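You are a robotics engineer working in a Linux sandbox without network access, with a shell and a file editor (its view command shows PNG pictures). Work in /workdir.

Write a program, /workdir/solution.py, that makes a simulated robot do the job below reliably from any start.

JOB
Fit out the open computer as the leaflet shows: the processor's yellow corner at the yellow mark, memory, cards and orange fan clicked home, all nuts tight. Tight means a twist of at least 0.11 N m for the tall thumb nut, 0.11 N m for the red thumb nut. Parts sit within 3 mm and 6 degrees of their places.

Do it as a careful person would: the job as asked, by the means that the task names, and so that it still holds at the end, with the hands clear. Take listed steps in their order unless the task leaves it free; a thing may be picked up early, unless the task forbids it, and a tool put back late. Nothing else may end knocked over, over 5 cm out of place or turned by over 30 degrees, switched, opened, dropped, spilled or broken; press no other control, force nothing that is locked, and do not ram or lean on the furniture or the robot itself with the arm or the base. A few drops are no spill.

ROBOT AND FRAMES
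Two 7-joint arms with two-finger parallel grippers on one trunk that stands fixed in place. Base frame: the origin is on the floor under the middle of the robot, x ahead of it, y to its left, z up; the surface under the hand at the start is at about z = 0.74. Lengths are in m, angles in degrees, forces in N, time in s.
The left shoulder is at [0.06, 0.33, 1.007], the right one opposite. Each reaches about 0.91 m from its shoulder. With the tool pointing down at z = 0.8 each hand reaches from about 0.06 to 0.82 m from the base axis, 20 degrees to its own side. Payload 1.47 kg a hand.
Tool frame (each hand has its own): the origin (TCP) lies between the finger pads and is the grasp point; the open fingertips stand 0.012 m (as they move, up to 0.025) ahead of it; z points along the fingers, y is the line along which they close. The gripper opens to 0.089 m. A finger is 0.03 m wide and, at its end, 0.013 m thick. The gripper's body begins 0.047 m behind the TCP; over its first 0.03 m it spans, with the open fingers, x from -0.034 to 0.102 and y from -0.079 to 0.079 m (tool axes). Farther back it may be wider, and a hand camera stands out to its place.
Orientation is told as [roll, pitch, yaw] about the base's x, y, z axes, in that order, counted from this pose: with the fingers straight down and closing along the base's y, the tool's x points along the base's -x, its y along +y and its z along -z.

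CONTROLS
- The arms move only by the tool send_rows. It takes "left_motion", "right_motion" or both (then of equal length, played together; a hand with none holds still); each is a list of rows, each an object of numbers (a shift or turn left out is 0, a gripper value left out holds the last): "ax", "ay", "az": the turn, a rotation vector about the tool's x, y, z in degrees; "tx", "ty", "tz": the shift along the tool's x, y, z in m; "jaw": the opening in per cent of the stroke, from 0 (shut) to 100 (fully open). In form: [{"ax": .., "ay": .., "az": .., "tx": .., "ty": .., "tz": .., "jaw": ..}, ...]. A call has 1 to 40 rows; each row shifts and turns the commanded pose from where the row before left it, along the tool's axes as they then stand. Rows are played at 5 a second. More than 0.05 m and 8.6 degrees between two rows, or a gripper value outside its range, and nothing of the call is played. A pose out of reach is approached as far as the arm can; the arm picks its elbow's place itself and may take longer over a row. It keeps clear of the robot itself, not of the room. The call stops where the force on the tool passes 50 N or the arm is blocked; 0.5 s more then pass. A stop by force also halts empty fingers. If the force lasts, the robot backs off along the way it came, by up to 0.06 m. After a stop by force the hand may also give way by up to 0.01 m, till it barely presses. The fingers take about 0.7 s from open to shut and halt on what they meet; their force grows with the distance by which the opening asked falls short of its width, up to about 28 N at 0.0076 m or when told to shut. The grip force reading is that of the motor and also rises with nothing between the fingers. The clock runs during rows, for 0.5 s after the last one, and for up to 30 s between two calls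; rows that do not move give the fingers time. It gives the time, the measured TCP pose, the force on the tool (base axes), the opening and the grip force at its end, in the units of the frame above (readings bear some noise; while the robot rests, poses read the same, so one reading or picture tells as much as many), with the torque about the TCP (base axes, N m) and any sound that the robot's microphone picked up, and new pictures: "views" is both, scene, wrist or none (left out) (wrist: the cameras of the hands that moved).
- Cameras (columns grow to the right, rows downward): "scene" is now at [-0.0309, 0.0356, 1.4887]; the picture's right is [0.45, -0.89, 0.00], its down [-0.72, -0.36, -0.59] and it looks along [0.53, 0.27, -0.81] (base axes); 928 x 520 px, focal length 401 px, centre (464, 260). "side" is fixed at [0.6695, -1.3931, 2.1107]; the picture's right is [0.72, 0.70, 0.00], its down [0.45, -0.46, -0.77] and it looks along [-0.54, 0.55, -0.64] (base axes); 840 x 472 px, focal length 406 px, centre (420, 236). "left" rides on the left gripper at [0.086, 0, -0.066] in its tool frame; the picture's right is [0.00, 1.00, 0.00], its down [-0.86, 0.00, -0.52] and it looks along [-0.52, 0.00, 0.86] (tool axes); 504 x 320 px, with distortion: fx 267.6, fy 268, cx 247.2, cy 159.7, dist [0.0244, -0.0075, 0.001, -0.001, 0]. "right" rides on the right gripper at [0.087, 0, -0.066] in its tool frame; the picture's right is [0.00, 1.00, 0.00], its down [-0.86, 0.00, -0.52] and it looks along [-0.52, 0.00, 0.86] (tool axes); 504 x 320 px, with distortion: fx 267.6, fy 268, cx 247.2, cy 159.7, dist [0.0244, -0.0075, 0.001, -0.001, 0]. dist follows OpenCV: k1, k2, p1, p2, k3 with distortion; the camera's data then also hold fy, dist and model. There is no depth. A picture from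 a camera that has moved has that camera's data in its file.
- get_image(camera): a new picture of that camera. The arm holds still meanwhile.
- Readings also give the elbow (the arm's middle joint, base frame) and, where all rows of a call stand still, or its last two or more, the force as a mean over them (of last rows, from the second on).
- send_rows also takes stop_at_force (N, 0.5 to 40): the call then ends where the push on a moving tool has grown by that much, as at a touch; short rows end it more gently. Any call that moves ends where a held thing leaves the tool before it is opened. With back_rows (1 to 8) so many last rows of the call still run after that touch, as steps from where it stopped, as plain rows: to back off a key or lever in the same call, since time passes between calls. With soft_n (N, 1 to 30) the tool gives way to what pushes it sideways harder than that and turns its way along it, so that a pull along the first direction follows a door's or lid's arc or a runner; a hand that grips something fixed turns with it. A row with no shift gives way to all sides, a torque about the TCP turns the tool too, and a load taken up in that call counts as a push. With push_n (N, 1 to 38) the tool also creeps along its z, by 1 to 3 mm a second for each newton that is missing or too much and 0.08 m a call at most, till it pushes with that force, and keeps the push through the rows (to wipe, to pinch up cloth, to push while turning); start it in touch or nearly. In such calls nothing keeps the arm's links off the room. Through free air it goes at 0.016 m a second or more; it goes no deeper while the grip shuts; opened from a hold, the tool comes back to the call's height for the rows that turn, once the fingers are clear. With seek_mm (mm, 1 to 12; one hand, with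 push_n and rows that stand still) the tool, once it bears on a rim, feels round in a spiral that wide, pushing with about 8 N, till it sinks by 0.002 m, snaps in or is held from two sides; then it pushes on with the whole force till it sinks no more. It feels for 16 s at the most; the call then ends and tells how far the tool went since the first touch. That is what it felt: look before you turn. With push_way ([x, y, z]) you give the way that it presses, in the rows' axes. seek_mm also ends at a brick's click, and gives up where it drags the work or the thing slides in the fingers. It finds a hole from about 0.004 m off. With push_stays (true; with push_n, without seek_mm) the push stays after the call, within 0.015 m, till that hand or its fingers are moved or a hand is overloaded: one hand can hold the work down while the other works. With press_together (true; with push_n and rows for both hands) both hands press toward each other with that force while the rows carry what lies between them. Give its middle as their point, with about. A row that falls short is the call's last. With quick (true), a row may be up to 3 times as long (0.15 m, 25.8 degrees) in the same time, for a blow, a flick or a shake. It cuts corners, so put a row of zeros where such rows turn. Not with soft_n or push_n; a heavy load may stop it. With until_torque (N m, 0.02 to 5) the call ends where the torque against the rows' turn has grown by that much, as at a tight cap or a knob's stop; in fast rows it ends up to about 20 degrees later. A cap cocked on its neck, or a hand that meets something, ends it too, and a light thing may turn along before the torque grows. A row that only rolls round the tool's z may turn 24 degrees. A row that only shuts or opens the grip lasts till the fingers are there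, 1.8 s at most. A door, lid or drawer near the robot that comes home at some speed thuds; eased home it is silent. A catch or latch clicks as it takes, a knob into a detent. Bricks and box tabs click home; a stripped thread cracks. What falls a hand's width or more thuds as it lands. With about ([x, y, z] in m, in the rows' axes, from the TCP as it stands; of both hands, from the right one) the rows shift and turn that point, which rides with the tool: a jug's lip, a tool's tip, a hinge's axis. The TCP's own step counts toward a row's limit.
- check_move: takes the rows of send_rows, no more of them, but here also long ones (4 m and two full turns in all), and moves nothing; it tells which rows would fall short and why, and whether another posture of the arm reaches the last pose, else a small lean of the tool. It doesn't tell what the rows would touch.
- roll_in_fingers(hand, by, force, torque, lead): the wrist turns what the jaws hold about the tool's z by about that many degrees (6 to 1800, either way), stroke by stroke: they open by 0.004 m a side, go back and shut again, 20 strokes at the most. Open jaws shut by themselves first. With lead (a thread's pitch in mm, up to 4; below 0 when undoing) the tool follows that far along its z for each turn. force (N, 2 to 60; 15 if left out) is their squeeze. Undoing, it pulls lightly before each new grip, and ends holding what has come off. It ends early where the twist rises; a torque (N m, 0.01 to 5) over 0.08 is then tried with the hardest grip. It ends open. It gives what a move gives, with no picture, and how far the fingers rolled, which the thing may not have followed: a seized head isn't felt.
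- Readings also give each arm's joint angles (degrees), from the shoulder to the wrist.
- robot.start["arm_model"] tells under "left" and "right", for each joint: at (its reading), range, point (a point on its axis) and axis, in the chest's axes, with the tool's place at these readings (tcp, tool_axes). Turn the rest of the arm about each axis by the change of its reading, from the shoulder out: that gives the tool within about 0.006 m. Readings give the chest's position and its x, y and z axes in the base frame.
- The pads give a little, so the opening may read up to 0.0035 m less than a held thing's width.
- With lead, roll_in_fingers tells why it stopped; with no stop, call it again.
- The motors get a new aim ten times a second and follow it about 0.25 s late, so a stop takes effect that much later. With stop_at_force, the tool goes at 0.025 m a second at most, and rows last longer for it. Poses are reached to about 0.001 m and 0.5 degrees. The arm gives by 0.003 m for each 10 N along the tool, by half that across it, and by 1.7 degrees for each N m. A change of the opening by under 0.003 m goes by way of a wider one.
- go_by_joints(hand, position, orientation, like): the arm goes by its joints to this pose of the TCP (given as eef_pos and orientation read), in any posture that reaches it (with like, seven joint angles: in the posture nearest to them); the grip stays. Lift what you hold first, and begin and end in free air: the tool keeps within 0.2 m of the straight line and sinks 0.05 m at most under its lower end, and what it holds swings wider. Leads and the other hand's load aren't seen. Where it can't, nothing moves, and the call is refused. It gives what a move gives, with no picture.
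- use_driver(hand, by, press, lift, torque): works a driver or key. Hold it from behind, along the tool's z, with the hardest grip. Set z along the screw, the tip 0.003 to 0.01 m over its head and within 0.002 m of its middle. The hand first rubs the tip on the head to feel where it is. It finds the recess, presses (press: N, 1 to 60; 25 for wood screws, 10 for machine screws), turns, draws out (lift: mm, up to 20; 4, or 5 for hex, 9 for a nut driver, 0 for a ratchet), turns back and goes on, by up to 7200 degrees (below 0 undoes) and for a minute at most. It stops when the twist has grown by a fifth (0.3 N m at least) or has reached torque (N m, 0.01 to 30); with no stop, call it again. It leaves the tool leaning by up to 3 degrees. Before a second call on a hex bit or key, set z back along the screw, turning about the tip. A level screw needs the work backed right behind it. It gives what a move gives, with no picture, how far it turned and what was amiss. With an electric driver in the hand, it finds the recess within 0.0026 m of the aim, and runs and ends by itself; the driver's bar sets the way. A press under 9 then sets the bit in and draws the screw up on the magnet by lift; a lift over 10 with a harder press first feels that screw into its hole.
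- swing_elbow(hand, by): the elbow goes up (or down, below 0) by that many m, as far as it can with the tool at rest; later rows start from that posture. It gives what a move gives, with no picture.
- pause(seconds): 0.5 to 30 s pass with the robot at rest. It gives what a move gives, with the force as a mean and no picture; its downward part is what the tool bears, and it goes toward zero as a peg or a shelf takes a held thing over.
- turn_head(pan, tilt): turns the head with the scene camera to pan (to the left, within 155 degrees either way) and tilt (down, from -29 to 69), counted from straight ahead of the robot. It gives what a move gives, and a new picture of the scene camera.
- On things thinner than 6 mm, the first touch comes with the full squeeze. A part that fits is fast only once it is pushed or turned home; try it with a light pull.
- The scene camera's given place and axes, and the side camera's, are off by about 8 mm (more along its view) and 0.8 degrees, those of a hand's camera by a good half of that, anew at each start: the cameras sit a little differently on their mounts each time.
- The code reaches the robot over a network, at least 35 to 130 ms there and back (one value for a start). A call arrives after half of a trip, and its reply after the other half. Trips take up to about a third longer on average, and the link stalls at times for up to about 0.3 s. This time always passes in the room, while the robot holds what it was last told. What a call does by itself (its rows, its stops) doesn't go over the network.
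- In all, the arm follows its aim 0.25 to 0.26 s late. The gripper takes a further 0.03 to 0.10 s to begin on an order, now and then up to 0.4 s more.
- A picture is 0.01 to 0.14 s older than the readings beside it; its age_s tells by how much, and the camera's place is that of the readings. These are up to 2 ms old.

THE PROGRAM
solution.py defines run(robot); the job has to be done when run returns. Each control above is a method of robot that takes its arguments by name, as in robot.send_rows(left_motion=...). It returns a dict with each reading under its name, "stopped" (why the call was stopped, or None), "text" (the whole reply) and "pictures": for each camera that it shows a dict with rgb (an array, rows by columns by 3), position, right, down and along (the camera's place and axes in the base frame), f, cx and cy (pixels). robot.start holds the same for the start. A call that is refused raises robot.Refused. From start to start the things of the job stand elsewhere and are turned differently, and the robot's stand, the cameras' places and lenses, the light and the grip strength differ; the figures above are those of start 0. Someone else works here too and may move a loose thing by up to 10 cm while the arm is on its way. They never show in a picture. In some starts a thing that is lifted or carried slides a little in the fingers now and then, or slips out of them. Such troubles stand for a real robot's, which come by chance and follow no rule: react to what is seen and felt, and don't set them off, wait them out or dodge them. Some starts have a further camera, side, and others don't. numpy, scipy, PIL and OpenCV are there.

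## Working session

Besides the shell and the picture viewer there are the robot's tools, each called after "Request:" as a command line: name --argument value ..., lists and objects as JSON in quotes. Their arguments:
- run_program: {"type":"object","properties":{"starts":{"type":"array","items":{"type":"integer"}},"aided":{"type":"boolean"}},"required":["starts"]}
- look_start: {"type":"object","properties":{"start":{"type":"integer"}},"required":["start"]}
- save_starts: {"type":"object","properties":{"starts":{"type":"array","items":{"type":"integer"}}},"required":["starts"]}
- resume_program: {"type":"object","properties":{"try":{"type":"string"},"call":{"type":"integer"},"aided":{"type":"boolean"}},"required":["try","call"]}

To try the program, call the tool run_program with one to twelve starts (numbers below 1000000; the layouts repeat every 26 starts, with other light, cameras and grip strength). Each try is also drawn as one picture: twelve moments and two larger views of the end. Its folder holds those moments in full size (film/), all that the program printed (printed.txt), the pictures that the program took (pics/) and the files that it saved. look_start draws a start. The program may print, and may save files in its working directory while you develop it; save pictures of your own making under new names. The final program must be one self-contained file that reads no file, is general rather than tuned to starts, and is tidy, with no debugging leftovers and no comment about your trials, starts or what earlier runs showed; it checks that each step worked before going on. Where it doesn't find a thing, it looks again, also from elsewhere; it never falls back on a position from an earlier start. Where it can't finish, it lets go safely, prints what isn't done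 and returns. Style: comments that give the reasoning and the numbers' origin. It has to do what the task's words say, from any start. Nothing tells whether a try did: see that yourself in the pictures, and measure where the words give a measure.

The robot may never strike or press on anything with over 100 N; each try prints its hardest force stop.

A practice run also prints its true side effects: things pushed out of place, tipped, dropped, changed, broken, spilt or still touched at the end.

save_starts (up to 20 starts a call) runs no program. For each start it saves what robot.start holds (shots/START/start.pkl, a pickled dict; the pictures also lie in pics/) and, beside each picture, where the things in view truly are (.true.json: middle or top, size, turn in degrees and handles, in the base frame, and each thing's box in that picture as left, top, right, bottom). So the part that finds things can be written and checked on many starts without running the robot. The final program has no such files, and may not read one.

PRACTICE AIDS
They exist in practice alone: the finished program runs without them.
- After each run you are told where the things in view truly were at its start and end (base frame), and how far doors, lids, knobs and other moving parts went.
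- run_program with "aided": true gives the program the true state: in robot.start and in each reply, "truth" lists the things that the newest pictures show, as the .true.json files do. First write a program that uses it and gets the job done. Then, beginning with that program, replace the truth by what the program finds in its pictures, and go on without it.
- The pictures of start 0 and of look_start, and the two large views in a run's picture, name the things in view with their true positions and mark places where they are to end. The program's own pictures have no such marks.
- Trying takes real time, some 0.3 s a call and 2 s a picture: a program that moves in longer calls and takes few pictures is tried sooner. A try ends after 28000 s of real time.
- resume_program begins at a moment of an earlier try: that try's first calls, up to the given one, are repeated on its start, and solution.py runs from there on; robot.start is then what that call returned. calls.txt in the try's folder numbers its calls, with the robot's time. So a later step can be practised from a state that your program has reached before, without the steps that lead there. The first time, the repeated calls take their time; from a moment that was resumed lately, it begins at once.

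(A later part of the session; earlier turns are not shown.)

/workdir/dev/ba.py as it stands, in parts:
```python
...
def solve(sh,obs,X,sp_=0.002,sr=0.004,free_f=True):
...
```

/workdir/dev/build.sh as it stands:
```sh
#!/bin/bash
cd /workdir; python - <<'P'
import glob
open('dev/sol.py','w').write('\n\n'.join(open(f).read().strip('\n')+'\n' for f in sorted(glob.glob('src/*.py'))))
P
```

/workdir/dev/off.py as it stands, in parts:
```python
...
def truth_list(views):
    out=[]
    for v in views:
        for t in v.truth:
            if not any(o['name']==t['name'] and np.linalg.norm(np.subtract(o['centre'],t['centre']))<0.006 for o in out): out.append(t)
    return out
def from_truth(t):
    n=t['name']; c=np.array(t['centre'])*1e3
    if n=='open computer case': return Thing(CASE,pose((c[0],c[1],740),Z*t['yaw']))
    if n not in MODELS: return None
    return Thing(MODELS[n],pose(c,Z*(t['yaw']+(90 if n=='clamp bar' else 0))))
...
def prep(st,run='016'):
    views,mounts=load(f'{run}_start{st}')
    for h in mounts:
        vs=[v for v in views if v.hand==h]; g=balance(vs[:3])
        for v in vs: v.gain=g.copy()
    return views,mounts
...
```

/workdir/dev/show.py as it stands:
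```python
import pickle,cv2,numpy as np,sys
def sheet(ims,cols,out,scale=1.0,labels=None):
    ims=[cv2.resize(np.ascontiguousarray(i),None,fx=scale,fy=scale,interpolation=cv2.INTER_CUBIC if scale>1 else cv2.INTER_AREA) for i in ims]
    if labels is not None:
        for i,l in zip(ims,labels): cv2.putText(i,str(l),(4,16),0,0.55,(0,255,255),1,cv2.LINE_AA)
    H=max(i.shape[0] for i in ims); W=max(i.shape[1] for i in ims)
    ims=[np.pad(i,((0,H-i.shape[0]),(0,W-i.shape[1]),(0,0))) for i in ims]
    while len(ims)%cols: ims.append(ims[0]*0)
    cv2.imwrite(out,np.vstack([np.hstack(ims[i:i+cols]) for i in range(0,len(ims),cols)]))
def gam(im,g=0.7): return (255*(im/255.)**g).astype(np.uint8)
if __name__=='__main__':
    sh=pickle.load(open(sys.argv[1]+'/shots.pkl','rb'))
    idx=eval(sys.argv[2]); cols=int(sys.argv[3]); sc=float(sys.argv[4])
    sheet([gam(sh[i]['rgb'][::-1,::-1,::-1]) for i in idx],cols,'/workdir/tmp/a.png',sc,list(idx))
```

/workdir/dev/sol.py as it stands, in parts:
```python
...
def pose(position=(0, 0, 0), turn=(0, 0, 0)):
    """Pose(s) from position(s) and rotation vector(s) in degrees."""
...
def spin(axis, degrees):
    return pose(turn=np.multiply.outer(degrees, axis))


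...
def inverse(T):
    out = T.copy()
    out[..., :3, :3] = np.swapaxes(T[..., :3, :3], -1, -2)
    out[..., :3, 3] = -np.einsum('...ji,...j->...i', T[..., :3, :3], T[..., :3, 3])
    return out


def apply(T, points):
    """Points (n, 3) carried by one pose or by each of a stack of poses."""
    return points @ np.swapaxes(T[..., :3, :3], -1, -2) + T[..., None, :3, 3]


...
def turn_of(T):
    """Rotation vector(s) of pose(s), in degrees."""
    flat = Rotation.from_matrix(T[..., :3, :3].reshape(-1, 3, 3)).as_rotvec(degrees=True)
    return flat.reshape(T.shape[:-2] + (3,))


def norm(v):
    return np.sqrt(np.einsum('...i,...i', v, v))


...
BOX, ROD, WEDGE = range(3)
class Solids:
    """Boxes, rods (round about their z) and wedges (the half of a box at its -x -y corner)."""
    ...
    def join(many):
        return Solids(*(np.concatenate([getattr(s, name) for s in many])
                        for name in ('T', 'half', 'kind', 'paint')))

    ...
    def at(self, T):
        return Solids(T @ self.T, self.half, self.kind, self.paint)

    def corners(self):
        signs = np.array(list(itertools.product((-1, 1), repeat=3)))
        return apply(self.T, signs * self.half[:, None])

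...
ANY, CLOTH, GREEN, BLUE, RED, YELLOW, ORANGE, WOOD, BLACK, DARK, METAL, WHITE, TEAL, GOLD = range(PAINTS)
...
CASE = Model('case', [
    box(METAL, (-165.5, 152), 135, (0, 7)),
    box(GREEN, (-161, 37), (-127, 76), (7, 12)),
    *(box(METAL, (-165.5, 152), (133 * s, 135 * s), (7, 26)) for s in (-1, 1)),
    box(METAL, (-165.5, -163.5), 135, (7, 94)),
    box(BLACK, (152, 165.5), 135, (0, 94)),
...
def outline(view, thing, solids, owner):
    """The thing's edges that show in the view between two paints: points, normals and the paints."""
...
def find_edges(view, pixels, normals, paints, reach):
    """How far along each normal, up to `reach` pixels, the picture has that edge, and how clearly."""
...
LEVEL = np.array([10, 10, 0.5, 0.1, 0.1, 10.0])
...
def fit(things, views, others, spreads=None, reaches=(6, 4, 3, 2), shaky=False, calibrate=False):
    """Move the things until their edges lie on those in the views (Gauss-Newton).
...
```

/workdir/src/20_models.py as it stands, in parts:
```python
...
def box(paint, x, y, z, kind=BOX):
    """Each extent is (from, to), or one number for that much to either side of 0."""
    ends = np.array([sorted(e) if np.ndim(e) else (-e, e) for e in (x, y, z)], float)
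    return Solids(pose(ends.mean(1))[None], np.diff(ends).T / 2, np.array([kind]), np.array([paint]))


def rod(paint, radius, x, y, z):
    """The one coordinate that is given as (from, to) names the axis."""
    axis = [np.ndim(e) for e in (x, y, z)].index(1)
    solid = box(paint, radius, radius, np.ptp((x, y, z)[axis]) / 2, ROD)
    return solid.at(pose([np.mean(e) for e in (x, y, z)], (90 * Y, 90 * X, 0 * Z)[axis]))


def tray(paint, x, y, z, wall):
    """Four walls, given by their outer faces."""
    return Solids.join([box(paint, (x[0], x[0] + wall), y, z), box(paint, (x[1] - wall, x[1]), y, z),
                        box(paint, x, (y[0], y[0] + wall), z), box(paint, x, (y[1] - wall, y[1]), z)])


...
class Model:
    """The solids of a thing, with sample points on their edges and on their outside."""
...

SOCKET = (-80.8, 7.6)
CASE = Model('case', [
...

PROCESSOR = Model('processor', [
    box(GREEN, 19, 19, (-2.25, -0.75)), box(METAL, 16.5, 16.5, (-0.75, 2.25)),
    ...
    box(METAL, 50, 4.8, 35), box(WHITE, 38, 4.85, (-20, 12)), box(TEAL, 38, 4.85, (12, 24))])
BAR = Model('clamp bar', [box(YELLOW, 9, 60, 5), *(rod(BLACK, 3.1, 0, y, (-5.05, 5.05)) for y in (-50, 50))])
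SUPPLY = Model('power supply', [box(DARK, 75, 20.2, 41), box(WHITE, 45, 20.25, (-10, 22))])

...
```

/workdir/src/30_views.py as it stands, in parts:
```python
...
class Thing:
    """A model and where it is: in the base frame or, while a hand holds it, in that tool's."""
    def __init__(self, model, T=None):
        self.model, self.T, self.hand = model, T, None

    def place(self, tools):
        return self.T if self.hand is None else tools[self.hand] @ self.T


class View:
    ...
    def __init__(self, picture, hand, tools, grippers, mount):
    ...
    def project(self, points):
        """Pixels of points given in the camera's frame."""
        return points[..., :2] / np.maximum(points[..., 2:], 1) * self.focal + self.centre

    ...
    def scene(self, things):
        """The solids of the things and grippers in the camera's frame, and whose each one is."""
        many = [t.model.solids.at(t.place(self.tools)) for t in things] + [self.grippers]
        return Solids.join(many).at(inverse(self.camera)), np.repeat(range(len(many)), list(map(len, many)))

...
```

View /workdir/tmp/a.png

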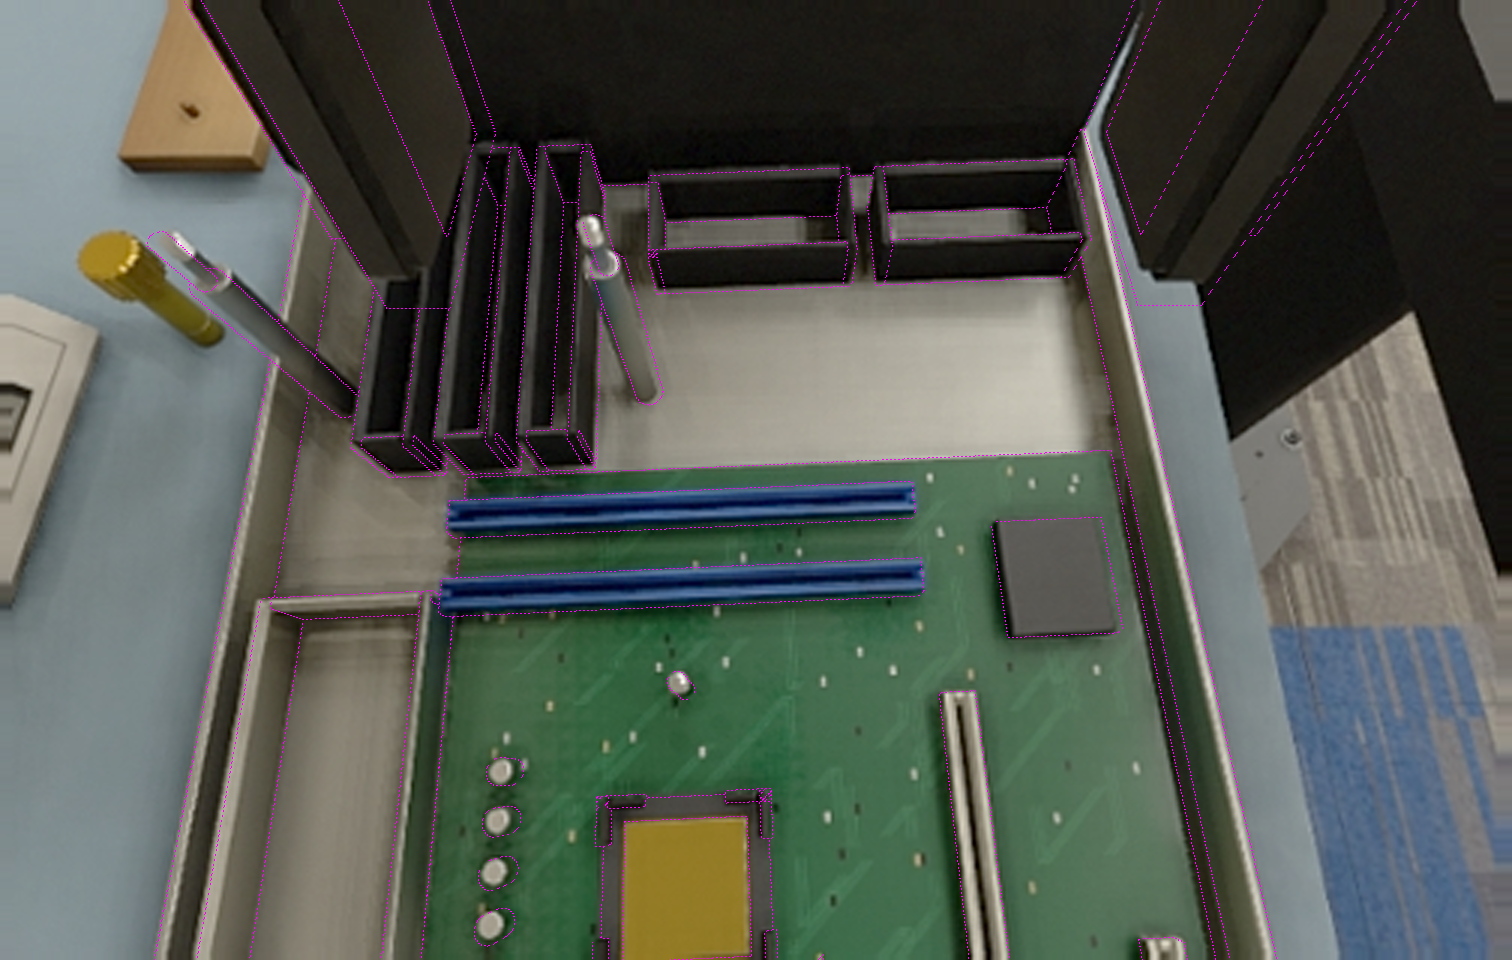

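```bash
cd /workdir && cat >> dev/off.py <<'E'
def refine(model,data,rounds=3,reach=3,sig=1.5,refit=None,minw=3):
    """data: list of (thing, views, others); moves the faces of the model's solids"""
    S=model.solids; n=len(S); tot=np.zeros((n,6)); T0=S.T.copy(); h0=S.half.copy()
    for it in range(rounds):
        H=np.zeros((n,6,6)); g=np.zeros((n,6))
        for thing,views,others in data:
            for v in views:
                known=[thing]+[t for t in others if t is not thing and t.T is not None]
                solids,owner=v.scene(known); pts,nr,pa=outline(v,thing,solids,owner)
                if not len(pts): continue
                T=inverse(v.camera)@thing.place(v.tools); p=apply(T,pts)
                miss,clear=find_edges(v,v.project(p),nr,pa,reach); w=clear/(1+(2*miss/reach)**2)**2
                pull=nr*v.focal/p[:,2:]; pull=np.column_stack([pull,-np.sum(pull*p[:,:2],1)/p[:,2]])@T[:3,:3]
                loc=apply(inverse(S.T),pts)/S.half[:,None]
                for k in range(n):
                    l=loc[k]; pl=pull@S.T[k,:3,:3]; J=np.zeros((len(l),6)); ins=np.abs(l).max(1)<1+1e-5
                    if S.kind[k]==ROD:
                        on=ins&(np.abs(norm(l[:,:2])-1)<1e-5); J[:,0]=pl[:,0]; J[:,1]=pl[:,1]; J[:,2]=(pl[:,:2]*l[:,:2]).sum(1)
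                        J[:,4]=pl[:,2]*(l[:,2]<-1+1e-5); J[:,5]=pl[:,2]*(l[:,2]>1-1e-5)
                    else:
                        on=ins&((np.abs(l)>1-1e-5).sum(1)>=(2 if S.kind[k]==BOX else 1))
                        J[:,0::2]=pl*(1-l)/2; J[:,1::2]=pl*(1+l)/2
                    H[k]+=J[on].T@(J[on]*w[on,None]); g[k]+=J[on].T@(w*miss)[on]
        lam=np.maximum(minw,np.einsum('nii->n',H)*0.004)[:,None]
        tot+=np.linalg.solve(H+np.eye(6)*lam[:,None],(g-tot*lam)[...,None])[...,0]
        for k in range(n):
            d=tot[k]
            if S.kind[k]==ROD: c=np.array([d[0],d[1],(d[4]+d[5])/2]); h=np.array([d[2],d[2],(d[5]-d[4])/2])
            else: c=(d[0::2]+d[1::2])/2; h=(d[1::2]-d[0::2])/2
            S.T[k]=T0[k]@pose(c); S.half[k]=np.maximum(h0[k]+h,0.05)
        model.__init__(model.name,[S],len(model.skin)); S=model.solids
        if refit: refit()
    names='ANY CLOTH GREEN BLUE RED YELLOW ORANGE WOOD BLACK DARK METAL WHITE TEAL GOLD'.split()
    old=Solids(T0,h0,S.kind,S.paint).corners(); new=S.corners()
    for k in range(n):
        if np.trace(H[k])<20: continue
        print(f'{model.name[:8]:8} {k:2} {names[S.paint[k]]:6}','BRW'[S.kind[k]],' '.join(f'({new[k,:,a].min():.1f},{new[k,:,a].max():.1f})' for a in range(3)),' d',' '.join(f'{x:+.1f}' for a in range(3) for x in (new[k,:,a].min()-old[k,:,a].min(),new[k,:,a].max()-old[k,:,a].max())),int(np.trace(H[k])))
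def calibrated(st):
    views,mounts=prep(st); L=truth_list(views); T=[from_truth(t) for t in L]
    for t,l in zip(T,L): t.truth=l
    case=[t for t in T if t.model is CASE][0]
    cv=[v for v in views if v.hand=='left' and v.tag in('high','case')]
    fit([case],cv,T,[LEVEL],reaches=(16,12,8,5),calibrate=True)
    fit([case],cv,T,[LEVEL],reaches=(4,3,2),shaky=True,calibrate=True)
    return views,mounts,T,case,cv
E
cat > tmp/t.py <<'E'
import sys; sys.path.insert(0,'/workdir/dev')
from off import *
data=[]
for st in (0,2,4,7,12,15,17,18):
    views,mounts,T,case,cv=calibrated(st); data.append((case,cv,T))
def show():
  for case,cv,T in data:
    T0=from_truth(case.truth).T
    print(case.T[:3,3]-T0[:3,3],turn_of(case.T@inverse(T0)),cv[0].mount[:3,3])
def refit():
    for case,cv,T in data:
        case.T=pose((*case.T[:2,3],740),Z*turn_of(case.T)[2])
        fit([case],cv,T,[LEVEL],reaches=(2,),shaky=True,calibrate=True)
show()
refine(CASE,data,refit=refit,rounds=4)
show()
E
time python tmp/t.py
```

```text
[ 0.25 -0.65  2.31] [ 0.17  0.44 -0.16] [ 86.61   2.68 -65.58]
[ 0.35 -0.61  1.17] [0.21 0.46 0.25] [ 91.09   0.57 -73.48]
[ 0.09 -0.48 -2.65] [0.14 0.4  0.04] [ 88.82  -0.81 -54.8 ]
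[0.48 0.21 0.77] [0.2  0.29 0.37] [ 87.91   1.54 -71.5 ]
[ 0.26 -0.62 -0.23] [0.13 0.39 1.08] [ 83.64  -3.33 -68.24]
[ 0.86 -0.17  0.48] [0.17 0.22 0.08] [ 88.92   2.04 -70.31]
[ 1.06 -0.3   0.38] [ 0.3   0.46 -0.34] [ 88.62  -1.02 -69.93]
[-0.24  0.21  1.94] [-0.01 -0.26 -0.78] [ 80.21  -1.96 -67.89]
case      0 METAL  B (-166.6,151.6) (-134.1,135.0) (0.1,7.0)  d -1.1 -0.4 +0.9 +0.0 +0.1 +0.0 343
case      1 GREEN  B (-162.8,36.2) (-125.9,76.2) (6.9,11.3)  d -1.8 -0.8 +1.1 +0.2 -0.1 -0.7 2483
case      2 METAL  B (-165.5,151.6) (-135.5,-134.2) (7.2,25.2)  d -0.0 -0.4 -0.5 -1.2 +0.2 -0.8 958
case      3 METAL  B (-166.0,151.9) (133.0,134.9) (7.0,25.2)  d -0.5 -0.1 +0.0 -0.1 -0.0 -0.8 696
case      4 METAL  B (-165.5,-163.8) (-135.5,134.9) (7.0,93.6)  d +0.0 -0.3 -0.5 -0.1 -0.0 -0.4 455
case      5 BLACK  B (152.9,163.6) (-134.6,133.2) (-0.1,93.4)  d +0.9 -1.9 +0.4 -1.8 -0.1 -0.6 653
case      6 BLACK  B (-103.6,-58.7) (-14.6,30.3) (11.8,14.0)  d -0.8 +0.1 -0.2 +0.7 -0.2 +0.0 1571
case      7 GOLD   B (-97.4,-64.7) (-8.7,24.0) (14.1,14.2)  d -0.2 -0.3 +0.1 +0.0 +0.1 -0.1 4365
case      8 BLACK  B (-69.8,-58.6) (27.6,29.5) (12.0,18.4)  d -0.0 -0.8 +0.0 -1.1 -0.0 -1.1 99
case      9 BLACK  B (-103.0,-100.9) (18.5,30.0) (12.0,18.2)  d +0.8 -0.1 -0.1 -0.6 -0.0 -1.3 125
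case     10 BLACK  B (-103.6,-91.6) (-14.1,-12.4) (12.0,19.1)  d +0.2 +0.2 +1.3 -0.0 -0.0 -0.4 77
case     11 BLACK  B (-60.8,-59.0) (-14.5,-3.4) (11.7,19.2)  d -0.0 -1.2 +0.9 +0.0 -0.3 -0.3 105
case     12 BLACK  B (-60.8,-58.8) (18.9,30.0) (11.8,19.3)  d -0.0 -1.0 +0.3 -0.6 -0.2 -0.2 180
case     13 BLACK  B (-103.8,-92.0) (27.7,29.5) (12.0,18.5)  d -0.0 -0.2 +0.1 -1.1 -0.0 -1.0 77
case     14 BLACK  B (-103.0,-100.8) (-14.4,-3.1) (12.0,18.1)  d +0.8 -0.0 +1.0 +0.3 -0.0 -1.4 128
case     15 BLACK  B (-69.8,-58.5) (-13.7,-12.4) (12.0,19.1)  d +0.0 -0.7 +1.7 -0.0 -0.0 -0.4 71
case     16 METAL  R (-133.2,-128.8) (5.4,9.8) (12.5,32.0)  d +0.1 -0.5 +0.3 -0.3 +0.5 -3.0 1393
case     17 METAL  R (-32.9,-28.7) (5.5,9.7) (12.6,32.6)  d +0.4 -0.4 +0.4 -0.4 +0.6 -2.4 1539
case     18 YELLOW W (-115.5,-97.3) (-26.8,-8.7) (12.1,12.2)  d -0.5 +0.7 +0.2 +1.3 +0.1 +0.0 1419
case     19 METAL  R (-113.6,-108.5) (53.2,58.4) (13.0,20.9)  d +1.9 +0.0 +0.7 -1.1 +1.0 -1.1 1446
case     20 METAL  R (-101.7,-96.4) (53.2,58.4) (13.1,20.9)  d +1.5 -0.2 +0.7 -1.1 +1.1 -1.1 1496
case     21 METAL  R (-89.7,-84.5) (53.3,58.5) (13.5,20.9)  d +1.2 -0.6 +0.8 -1.0 +1.5 -1.1 1955
case     22 METAL  R (-77.7,-72.4) (53.3,58.5) (13.6,20.9)  d +0.9 -0.8 +0.8 -1.0 +1.6 -1.1 2299
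case     23 METAL  R (-65.6,-60.4) (53.2,58.5) (13.6,20.9)  d +0.7 -1.1 +0.7 -1.0 +1.6 -1.1 2311
case     24 METAL  R (-53.6,-48.3) (53.1,58.4) (12.9,21.2)  d +0.4 -1.3 +0.6 -1.1 +0.9 -0.8 2308
case     25 BLUE   B (-6.3,2.8) (-62.6,77.8) (16.4,18.5)  d +0.3 -0.6 -0.6 -0.2 +4.4 +0.5 2872
case     26 BLUE   B (17.8,26.9) (-62.6,77.6) (16.2,18.6)  d +0.4 -0.5 -0.6 -0.4 +4.2 +0.6 3100
case     27 WHITE  B (-126.7,-35.2) (-73.2,-64.2) (15.0,18.4)  d +0.3 -0.2 -0.2 -0.0 +3.0 +0.4 2787
case     28 WHITE  B (-126.8,-97.3) (-117.3,-108.4) (14.4,18.3)  d +1.2 +0.7 -0.2 -0.1 +2.4 +0.3 783
case     29 DARK   B (-20.2,14.0) (-115.5,-86.4) (16.2,17.8)  d -0.2 -0.0 +2.5 -0.4 +4.2 +1.8 1502
case     30 METAL  B (-163.5,-152.2) (-41.3,60.5) (18.5,29.5)  d +0.0 +2.8 +3.7 -1.5 +6.5 -0.5 496
case     31 BLACK  B (40.8,43.0) (37.3,54.1) (6.8,31.8)  d +0.8 -0.0 +0.7 -0.5 -0.2 -0.2 344
case     32 BLACK  B (144.9,147.9) (37.4,54.5) (6.9,32.0)  d -0.1 -0.1 +0.8 -0.1 -0.1 +0.0 52
case     33 BLACK  B (40.7,148.0) (37.6,40.1) (6.6,31.6)  d +0.7 -0.0 +1.0 +0.5 -0.4 -0.4 1104
case     34 BLACK  B (40.7,148.0) (51.1,54.1) (6.5,31.9)  d +0.7 +0.0 -0.5 -0.5 -0.5 -0.1 262
case     35 BLACK  B (40.7,43.1) (61.3,78.2) (6.9,32.0)  d +0.7 +0.1 +0.7 -0.4 -0.1 +0.0 322
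case     37 BLACK  B (40.7,148.0) (61.4,63.8) (6.9,31.9)  d +0.7 +0.0 +0.8 +0.2 -0.1 -0.1 184
case     38 BLACK  B (40.6,148.0) (74.9,78.2) (6.9,32.1)  d +0.6 -0.0 -0.7 -0.4 -0.1 +0.1 168
case     39 BLACK  B (40.7,43.1) (85.3,102.2) (7.0,32.1)  d +0.7 +0.1 +0.7 -0.4 -0.0 +0.1 470
case     41 BLACK  B (40.7,148.0) (85.2,88.3) (7.3,31.8)  d +0.7 +0.0 +0.6 +0.7 +0.3 -0.2 181
case     42 BLACK  B (41.2,148.0) (98.8,102.8) (7.2,30.2)  d +1.2 +0.0 -0.8 +0.2 +0.2 -1.8 331
case     43 BLACK  B (105.3,108.1) (-50.1,17.2) (7.0,26.1)  d +0.8 +0.6 +0.6 -0.1 -0.0 -1.9 2115
case     44 BLACK  B (134.7,137.4) (-50.1,17.2) (6.8,27.7)  d +0.2 -0.1 +0.6 -0.1 -0.2 -0.3 1235
case     45 BLACK  B (105.3,137.3) (-50.0,-46.5) (7.1,27.6)  d +0.8 -0.2 +0.7 +1.2 +0.1 -0.4 365
case     46 BLACK  B (105.3,137.6) (14.3,17.2) (6.9,27.6)  d +0.8 +0.1 +0.0 -0.1 -0.1 -0.4 585
case     47 BLACK  B (105.4,107.8) (-126.6,-58.8) (6.8,26.1)  d +0.9 +0.3 +0.6 +0.4 -0.2 -1.9 1306
case     48 BLACK  B (134.6,137.2) (-127.3,-59.0) (6.8,27.4)  d +0.1 -0.3 -0.1 +0.2 -0.2 -0.6 959
case     49 BLACK  B (105.6,137.4) (-127.1,-123.7) (7.0,28.9)  d +1.1 -0.1 +0.1 +0.5 -0.0 +0.9 106
case     50 BLACK  B (105.0,137.1) (-61.6,-59.0) (6.5,26.6)  d +0.5 -0.4 +0.6 +0.2 -0.5 -1.4 452
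case     51 METAL  R (61.7,71.0) (16.8,26.1) (7.0,77.5)  d -0.2 +0.1 +1.7 +2.0 +0.0 +0.5 769
case     52 METAL  R (62.2,70.6) (113.9,122.3) (7.0,76.8)  d +0.3 -0.3 -1.2 -1.8 -0.0 -0.2 507
case     53 METAL  R (63.6,68.8) (18.7,23.9) (77.0,92.8)  d -0.3 -0.1 +1.6 +1.8 +0.0 -1.2 1086
case     54 METAL  R (64.0,68.8) (115.3,120.1) (77.0,93.0)  d +0.1 -0.1 -1.8 -2.0 +0.0 -1.0 813
case     56 METAL  B (-4.4,-1.7) (77.6,126.0) (7.0,24.0)  d +0.1 -0.2 -0.4 +0.0 +0.0 -0.0 31
case     57 METAL  B (-160.0,-1.7) (77.9,80.9) (7.0,24.0)  d +0.0 -0.2 -0.1 -0.1 -0.0 -0.0 26
[ 0.35 -0.63  0.01] [ 0.03  0.11 -0.04] [ 86.98   2.95 -63.2 ]
[ 0.5  -0.59  0.  ] [0.07 0.07 0.25] [ 91.36   0.72 -72.19]
[ 0.02 -0.67  0.01] [0.04 0.14 0.39] [ 88.77  -0.46 -57.85]
[0.75 0.28 0.02] [0.06 0.09 0.84] [ 88.17   1.4  -71.07]
[ 0.24 -0.66 -0.01] [-0.    0.11  0.79] [ 83.77  -1.84 -68.72]
[ 0.94 -0.26  0.01] [0.04 0.1  0.1 ] [ 89.25   2.56 -69.96]
[1.3  0.12 0.01] [0.07 0.08 0.56] [ 88.83  -1.1  -69.87]
[-0.25  0.38  0.01] [ 0.04 -0.04 -0.92] [ 81.93  -0.96 -65.11]
real	0m52.328s
user	0m50.667s
sys	0m1.824s
```

```bash
cd /workdir && python - <<'P'
s=open('src/20_models.py').read()
a=s.index('SOCKET = '); b=s.index('PROCESSOR = ')
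s=s[:a]+'''def fitting(paint, x, y, top):
    """A glossy block on the board; its sides mirror the board's green."""
    return Solids.join([box(GREEN, x, y, (12, top - 2)), box(paint, x, y, (top - 2, top))])


SOCKET = (-81, 7.6)
CASE = Model('case', [
    box(METAL, (-165.5, 153), 135, (0, 7)),
    box(GREEN, (-162.5, 36.2), (-126, 76.2), (7, 11.7)),
    *(box(METAL, (-165.5, 153), (133.3 * s, 135.2 * s), (7, 25.2)) for s in (-1, 1)),
    box(METAL, (-165.5, -163.8), 135.2, (7, 93.6)),
    box(BLACK, (153, 165), 134.5, (0, 93.6)),
    Solids.join([
        box(BLACK, 22.4, 22.4, (12, 14)), box(GOLD, 16.35, 16.35, (14, 14.2)),
        *(box(BLACK, (11, 22.2), (20, 22.2), (12, 19)).at(spin(Z, a)) for a in (0, 90, 180, 270)),
        *(box(BLACK, (20, 22.2), (11, 22.2), (12, 19)).at(spin(Z, a)) for a in (0, 90, 180, 270)),
        *(rod(paint, 2.3, x, 0, z) for x in (-50, 50) for paint, z in ((GREEN, (12, 31)), (METAL, (31, 33))))
    ]).at(pose((*SOCKET, 0))),
    box(YELLOW, (-115.5, -97.3), (-26.8, -8.7), (11.7, 12.2), WEDGE),
    *(rod(paint, 2.6, -111 + 12 * k, 55.8, z) for k in range(6) for paint, z in ((GREEN, (12, 20)), (METAL, (20, 21)))),
    *(fitting(BLUE, (x - 4.55, x + 4.55), (-62.6, 77.7), 18.5) for x in (-1.7, 22.3)),
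    fitting(WHITE, (-126.7, -35.2), (-73.2, -64.2), 18.4),
    fitting(WHITE, (-126.7, -97.3), (-117.3, -108.3), 18.4),
    fitting(DARK, (-20.2, 14), (-115.5, -86.4), 17.8),
    fitting(METAL, (-163.8, -152.2), (-41.3, 60.5), 29.5),
    *(tray(BLACK, (40.7, 148), (y - 8.4, y + 8.4), (7, 32), 2.6) for y in (45.7, 69.7, 93.7)),
    *(tray(BLACK, (105.3, 137.4), (y - 33.7, y + 33.7), (7, 27.2), 2.8) for y in (-16.4, -92.9)),
    *(rod(METAL, radius, 66.3, y, z) for y in (21.5, 117.9) for radius, z in ((4.4, (7, 77)), (2.5, (77, 93)))),
    tray(METAL, (-160, -1.7), (77.8, 126), (7, 24), 3)], points=700)

'''+s[b:]
s=s.replace("for y in (-50, 50))])\nSUPPLY","for y in (-48.2, 48.2))])\nSUPPLY")
open('src/20_models.py','w').write(s)
P
cat > tmp/t.py <<'E'
import sys; sys.path.insert(0,'/workdir/dev')
from off import *
for st in (0,7,12,18):
    views,mounts,T,case,cv=calibrated(st)
    T0=from_truth(case.truth).T
    print(st,case.T[:3,3]-T0[:3,3],turn_of(case.T@inverse(T0)),cv[0].mount[:3,3])
    for v in cv:
        c=Thing(CASE,case.T.copy()); sh=v.tools['left'][:3,3]-np.array(v.raw['tcp'])*1e3
        q=fit([c],[v],[t for t in T if t is not case],reaches=(3,2))
        print('  ',v.raw['tcp'],v.raw['ori'],'shift',sh,'rd-cmd',(np.array(v.raw['tcp'])-v.raw['cmd'][0])*1e3,'rot',turn_of(c.T@inverse(case.T)),q)
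E
time python tmp/t.py
```

```text
0 [ 0.09 -0.68  2.69] [ 0.07  0.22 -0.13] [ 87.68   3.12 -65.89]
   [0.4549, 0.2749, 1.0982] [0.0, 0.1, 40.1] shift [0.24 0.25 0.8 ] rd-cmd [ 0.94  0.31 -1.34] rot [0.06 0.04 0.09] [0.85]
   [0.4804, 0.3, 1.1083] [-0.1, 20.0, 180.0] shift [ 1.03 -0.38  0.37] rd-cmd [-1.06  0.    0.36] rot [ 0.21 -0.12  0.06] [0.75]
   [0.4851, 0.3548, 1.0995] [-0.3, 0.0, -39.9] shift [-0.29  0.16  0.66] rd-cmd [ 1.14 -0.61 -0.04] rot [-0.26 -0.26  0.  ] [0.8]
   [0.4396, 0.3557, 0.9148] [-0.3, 0.0, -39.9] shift [-0.63  0.5   0.08] rd-cmd [ 0.84 -1.37 -0.05] rot [-0.02 -0.06  0.05] [0.85]
   [0.4453, 0.33, 0.91] [0.1, 10.0, -90.4] shift [ 0.4   0.48 -0.42] rd-cmd [-0.7  -0.59  0.89] rot [ 0.01 -0.04 -0.02] [0.82]
   [0.4137, 0.3202, 0.9589] [-0.2, 20.2, -135.0] shift [-0.08 -0.47 -0.47] rd-cmd [-0.29  1.21  0.81] rot [ 0.16  0.06 -0.01] [0.79]
   [0.4118, 0.352, 0.9015] [0.1, 15.0, -180.0] shift [-1.18 -0.17 -0.16] rd-cmd [ 0.66  1.   -0.27] rot [ 0.08  0.08 -0.03] [0.75]
   [0.4664, 0.3304, 0.9622] [-0.1, 0.3, 135.0] shift [-0.42  0.83 -0.78] rd-cmd [ 0.15 -0.35  1.18] rot [-0.2   0.1   0.07] [0.81]
   [0.4467, 0.3721, 0.909] [-0.1, 10.1, 90.1] shift [-0.09 -0.76  0.31] rd-cmd [ 0.7   0.69 -0.11] rot [0.01 0.08 0.02] [0.89]
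   [0.4385, 0.3454, 0.9155] [0.0, 0.0, 39.9] shift [ 1.01 -0.43 -0.29] rd-cmd [-0.26  0.47  0.65] rot [-0.    0.04 -0.06] [0.86]
7 [0.6  0.26 0.51] [0.   0.19 0.81] [ 88.3    1.68 -71.79]
   [0.4535, 0.2745, 1.0992] [0.2, -0.1, 39.9] shift [0.97 0.3  0.87] rd-cmd [-0.46 -0.09 -0.34] rot [ 0.1  -0.27  0.04] [0.83]
   [0.4805, 0.2991, 1.1089] [-0.1, 19.9, 180.0] shift [0.23 0.59 0.11] rd-cmd [-0.96 -0.9   0.96] rot [-0.25 -0.02  0.05] [0.73]
   [0.4849, 0.3556, 1.0996] [0.2, -0.1, -39.9] shift [-0.77  0.42  0.59] rd-cmd [0.94 0.19 0.06] rot [-0.42 -0.44 -0.1 ] [0.86]
   [0.489, 0.2647, 0.9148] [0.1, 0.0, -40.0] shift [-0.2   0.04 -0.08] rd-cmd [ 0.24 -0.37 -0.05] rot [-0.06 -0.01 -0.  ] [0.8]
   [0.4948, 0.2379, 0.9088] [0.1, 10.0, -90.1] shift [0.55 0.4  0.62] rd-cmd [-1.2  -0.69 -0.31] rot [ 0.12  0.03 -0.05] [0.78]
   [0.4632, 0.2269, 0.9593] [-0.2, 20.1, -135.3] shift [-0.1  -0.4  -0.54] rd-cmd [-0.79 -0.09  1.21] rot [0.01 0.13 0.03] [0.79]
   [0.461, 0.2591, 0.9015] [-0.2, 14.8, -179.8] shift [-0.29  0.32 -0.09] rd-cmd [-0.14  0.1  -0.27] rot [0.04 0.19 0.05] [0.77]
   [0.5164, 0.239, 0.9613] [-0.1, 0.1, 135.0] shift [-0.61 -0.59 -0.21] rd-cmd [0.15 0.25 0.28] rot [-0.12 -0.06  0.01] [0.82]
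   [0.4962, 0.2803, 0.9098] [-0.1, 10.1, 90.2] shift [-0.94 -0.74 -0.45] rd-cmd [0.2  0.89 0.69] rot [ 0.03 -0.06 -0.06] [0.92]
   [0.4874, 0.2527, 0.9157] [0.3, 0.1, 40.1] shift [ 1.15 -0.34 -0.77] rd-cmd [-1.36 -0.23  0.85] rot [-0.05  0.11 -0.04] [0.85]
12 [ 0.23 -0.56 -0.7 ] [-0.07  0.26  1.26] [ 84.    -2.46 -68.24]
   [0.4543, 0.2746, 1.0991] [0.0, 0.0, 39.9] shift [-0.73  1.19  0.51] rd-cmd [ 0.34  0.01 -0.44] rot [ 0.14 -0.4   0.03] [0.84]
   [0.4817, 0.3017, 1.1075] [0.1, 20.0, -179.9] shift [ 0.18 -0.78  0.6 ] rd-cmd [ 0.24  1.7  -0.44] rot [-0.43  0.14 -0.  ] [0.73]
   [0.485, 0.3554, 1.0997] [-0.2, 0.0, -40.0] shift [-0.31  0.38  0.38] rd-cmd [ 1.04 -0.01  0.16] rot [-0.46 -0.3   0.07] [0.83]
   [0.4895, 0.3019, 0.9145] [-0.2, 0.1, -40.2] shift [-0.83  0.01 -0.16] rd-cmd [ 0.74 -1.17 -0.35] rot [-0.01 -0.11 -0.02] [0.8]
   [0.4948, 0.2769, 0.9086] [-0.2, 9.9, -90.2] shift [ 0.73 -1.15  0.02] rd-cmd [-1.2   0.31 -0.51] rot [ 0.15 -0.16  0.03] [0.86]
   [0.4644, 0.2646, 0.9578] [-0.1, 19.9, -135.2] shift [-0.5   0.15  0.11] rd-cmd [ 0.41 -0.39 -0.29] rot [-0.16 -0.01  0.01] [0.8]
   [0.4619, 0.2963, 0.9014] [0.1, 14.9, 179.9] shift [ 0.25  0.58 -0.09] rd-cmd [ 0.76 -0.7  -0.37] rot [-0.01  0.24  0.02] [0.71]
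   [0.5163, 0.2761, 0.9614] [-0.1, 0.0, 134.7] shift [-0.04  0.3  -0.28] rd-cmd [ 0.05 -0.65  0.38] rot [-0.04 -0.02 -0.03] [0.81]
   [0.496, 0.3189, 0.9093] [0.0, 10.3, 89.8] shift [ 0.78 -0.51 -0.92] rd-cmd [0.   1.49 0.19] rot [0.05 0.1  0.01] [0.9]
   [0.4887, 0.2907, 0.915] [0.1, 0.0, 39.9] shift [ 0.48 -0.17 -0.22] rd-cmd [-0.06 -0.23  0.15] rot [-0.15  0.   -0.06] [0.88]
18 [-0.45  0.33  1.61] [ 0.14 -0.1  -0.96] [ 81.84  -0.76 -66.74]
   [0.4539, 0.2744, 1.1003] [-0.1, -0.2, 40.0] shift [-0.16 -0.29  0.33] rd-cmd [-0.06 -0.19  0.76] rot [0.13 0.01 0.01] [0.64]
   [0.481, 0.2986, 1.1094] [-0.1, 19.9, 179.9] shift [ 0.33 -0.83 -0.38] rd-cmd [-0.46 -1.4   1.46] rot [-0.02 -0.22  0.02] [0.85]
   [0.4852, 0.3531, 1.1001] [0.0, -0.1, -39.9] shift [-0.47  1.54 -0.14] rd-cmd [ 1.24 -2.31  0.56] rot [ 0.01 -0.05  0.08] [0.77]
   [0.4176, 0.2901, 0.9142] [0.1, 0.2, -39.9] shift [-0.04 -0.93 -0.19] rd-cmd [-0.16  0.03 -0.65] rot [ 0.29 -0.13  0.09] [0.73]
   [0.4243, 0.2635, 0.9098] [0.0, 9.9, -90.3] shift [ 0.16  0.46 -0.46] rd-cmd [-0.7  -0.09  0.69] rot [-0.03  0.03 -0.11] [0.8]
   [0.3931, 0.2528, 0.9572] [0.3, 20.2, -135.1] shift [-0.04 -0.52  0.53] rd-cmd [ 0.11  0.81 -0.89] rot [ 0.09  0.07 -0.01] [0.75]
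   [0.3905, 0.2842, 0.9017] [-0.1, 14.9, 179.9] shift [-0.5  -0.07 -0.51] rd-cmd [ 0.36  0.2  -0.07] rot [-0.07 -0.12 -0.01] [0.69]
   [0.445, 0.2624, 0.9605] [0.0, 0.1, 135.1] shift [-0.26  0.78  0.36] rd-cmd [-0.25 -1.35 -0.52] rot [-0.18 -0.02 -0.01] [0.64]
   [0.4241, 0.3039, 0.9077] [0.1, 10.0, 90.2] shift [0.58 0.15 0.78] rd-cmd [-0.9  -0.51 -1.41] rot [-0.32  0.12  0.05] [0.64]
   [0.4166, 0.2776, 0.915] [-0.1, -0.1, 39.9] shift [ 0.38 -0.29 -0.43] rd-cmd [-1.16 -0.33  0.15] rot [-0.31  0.03 -0.02] [0.62]
real	0m19.386s
user	0m18.837s
sys	0m0.734s
```

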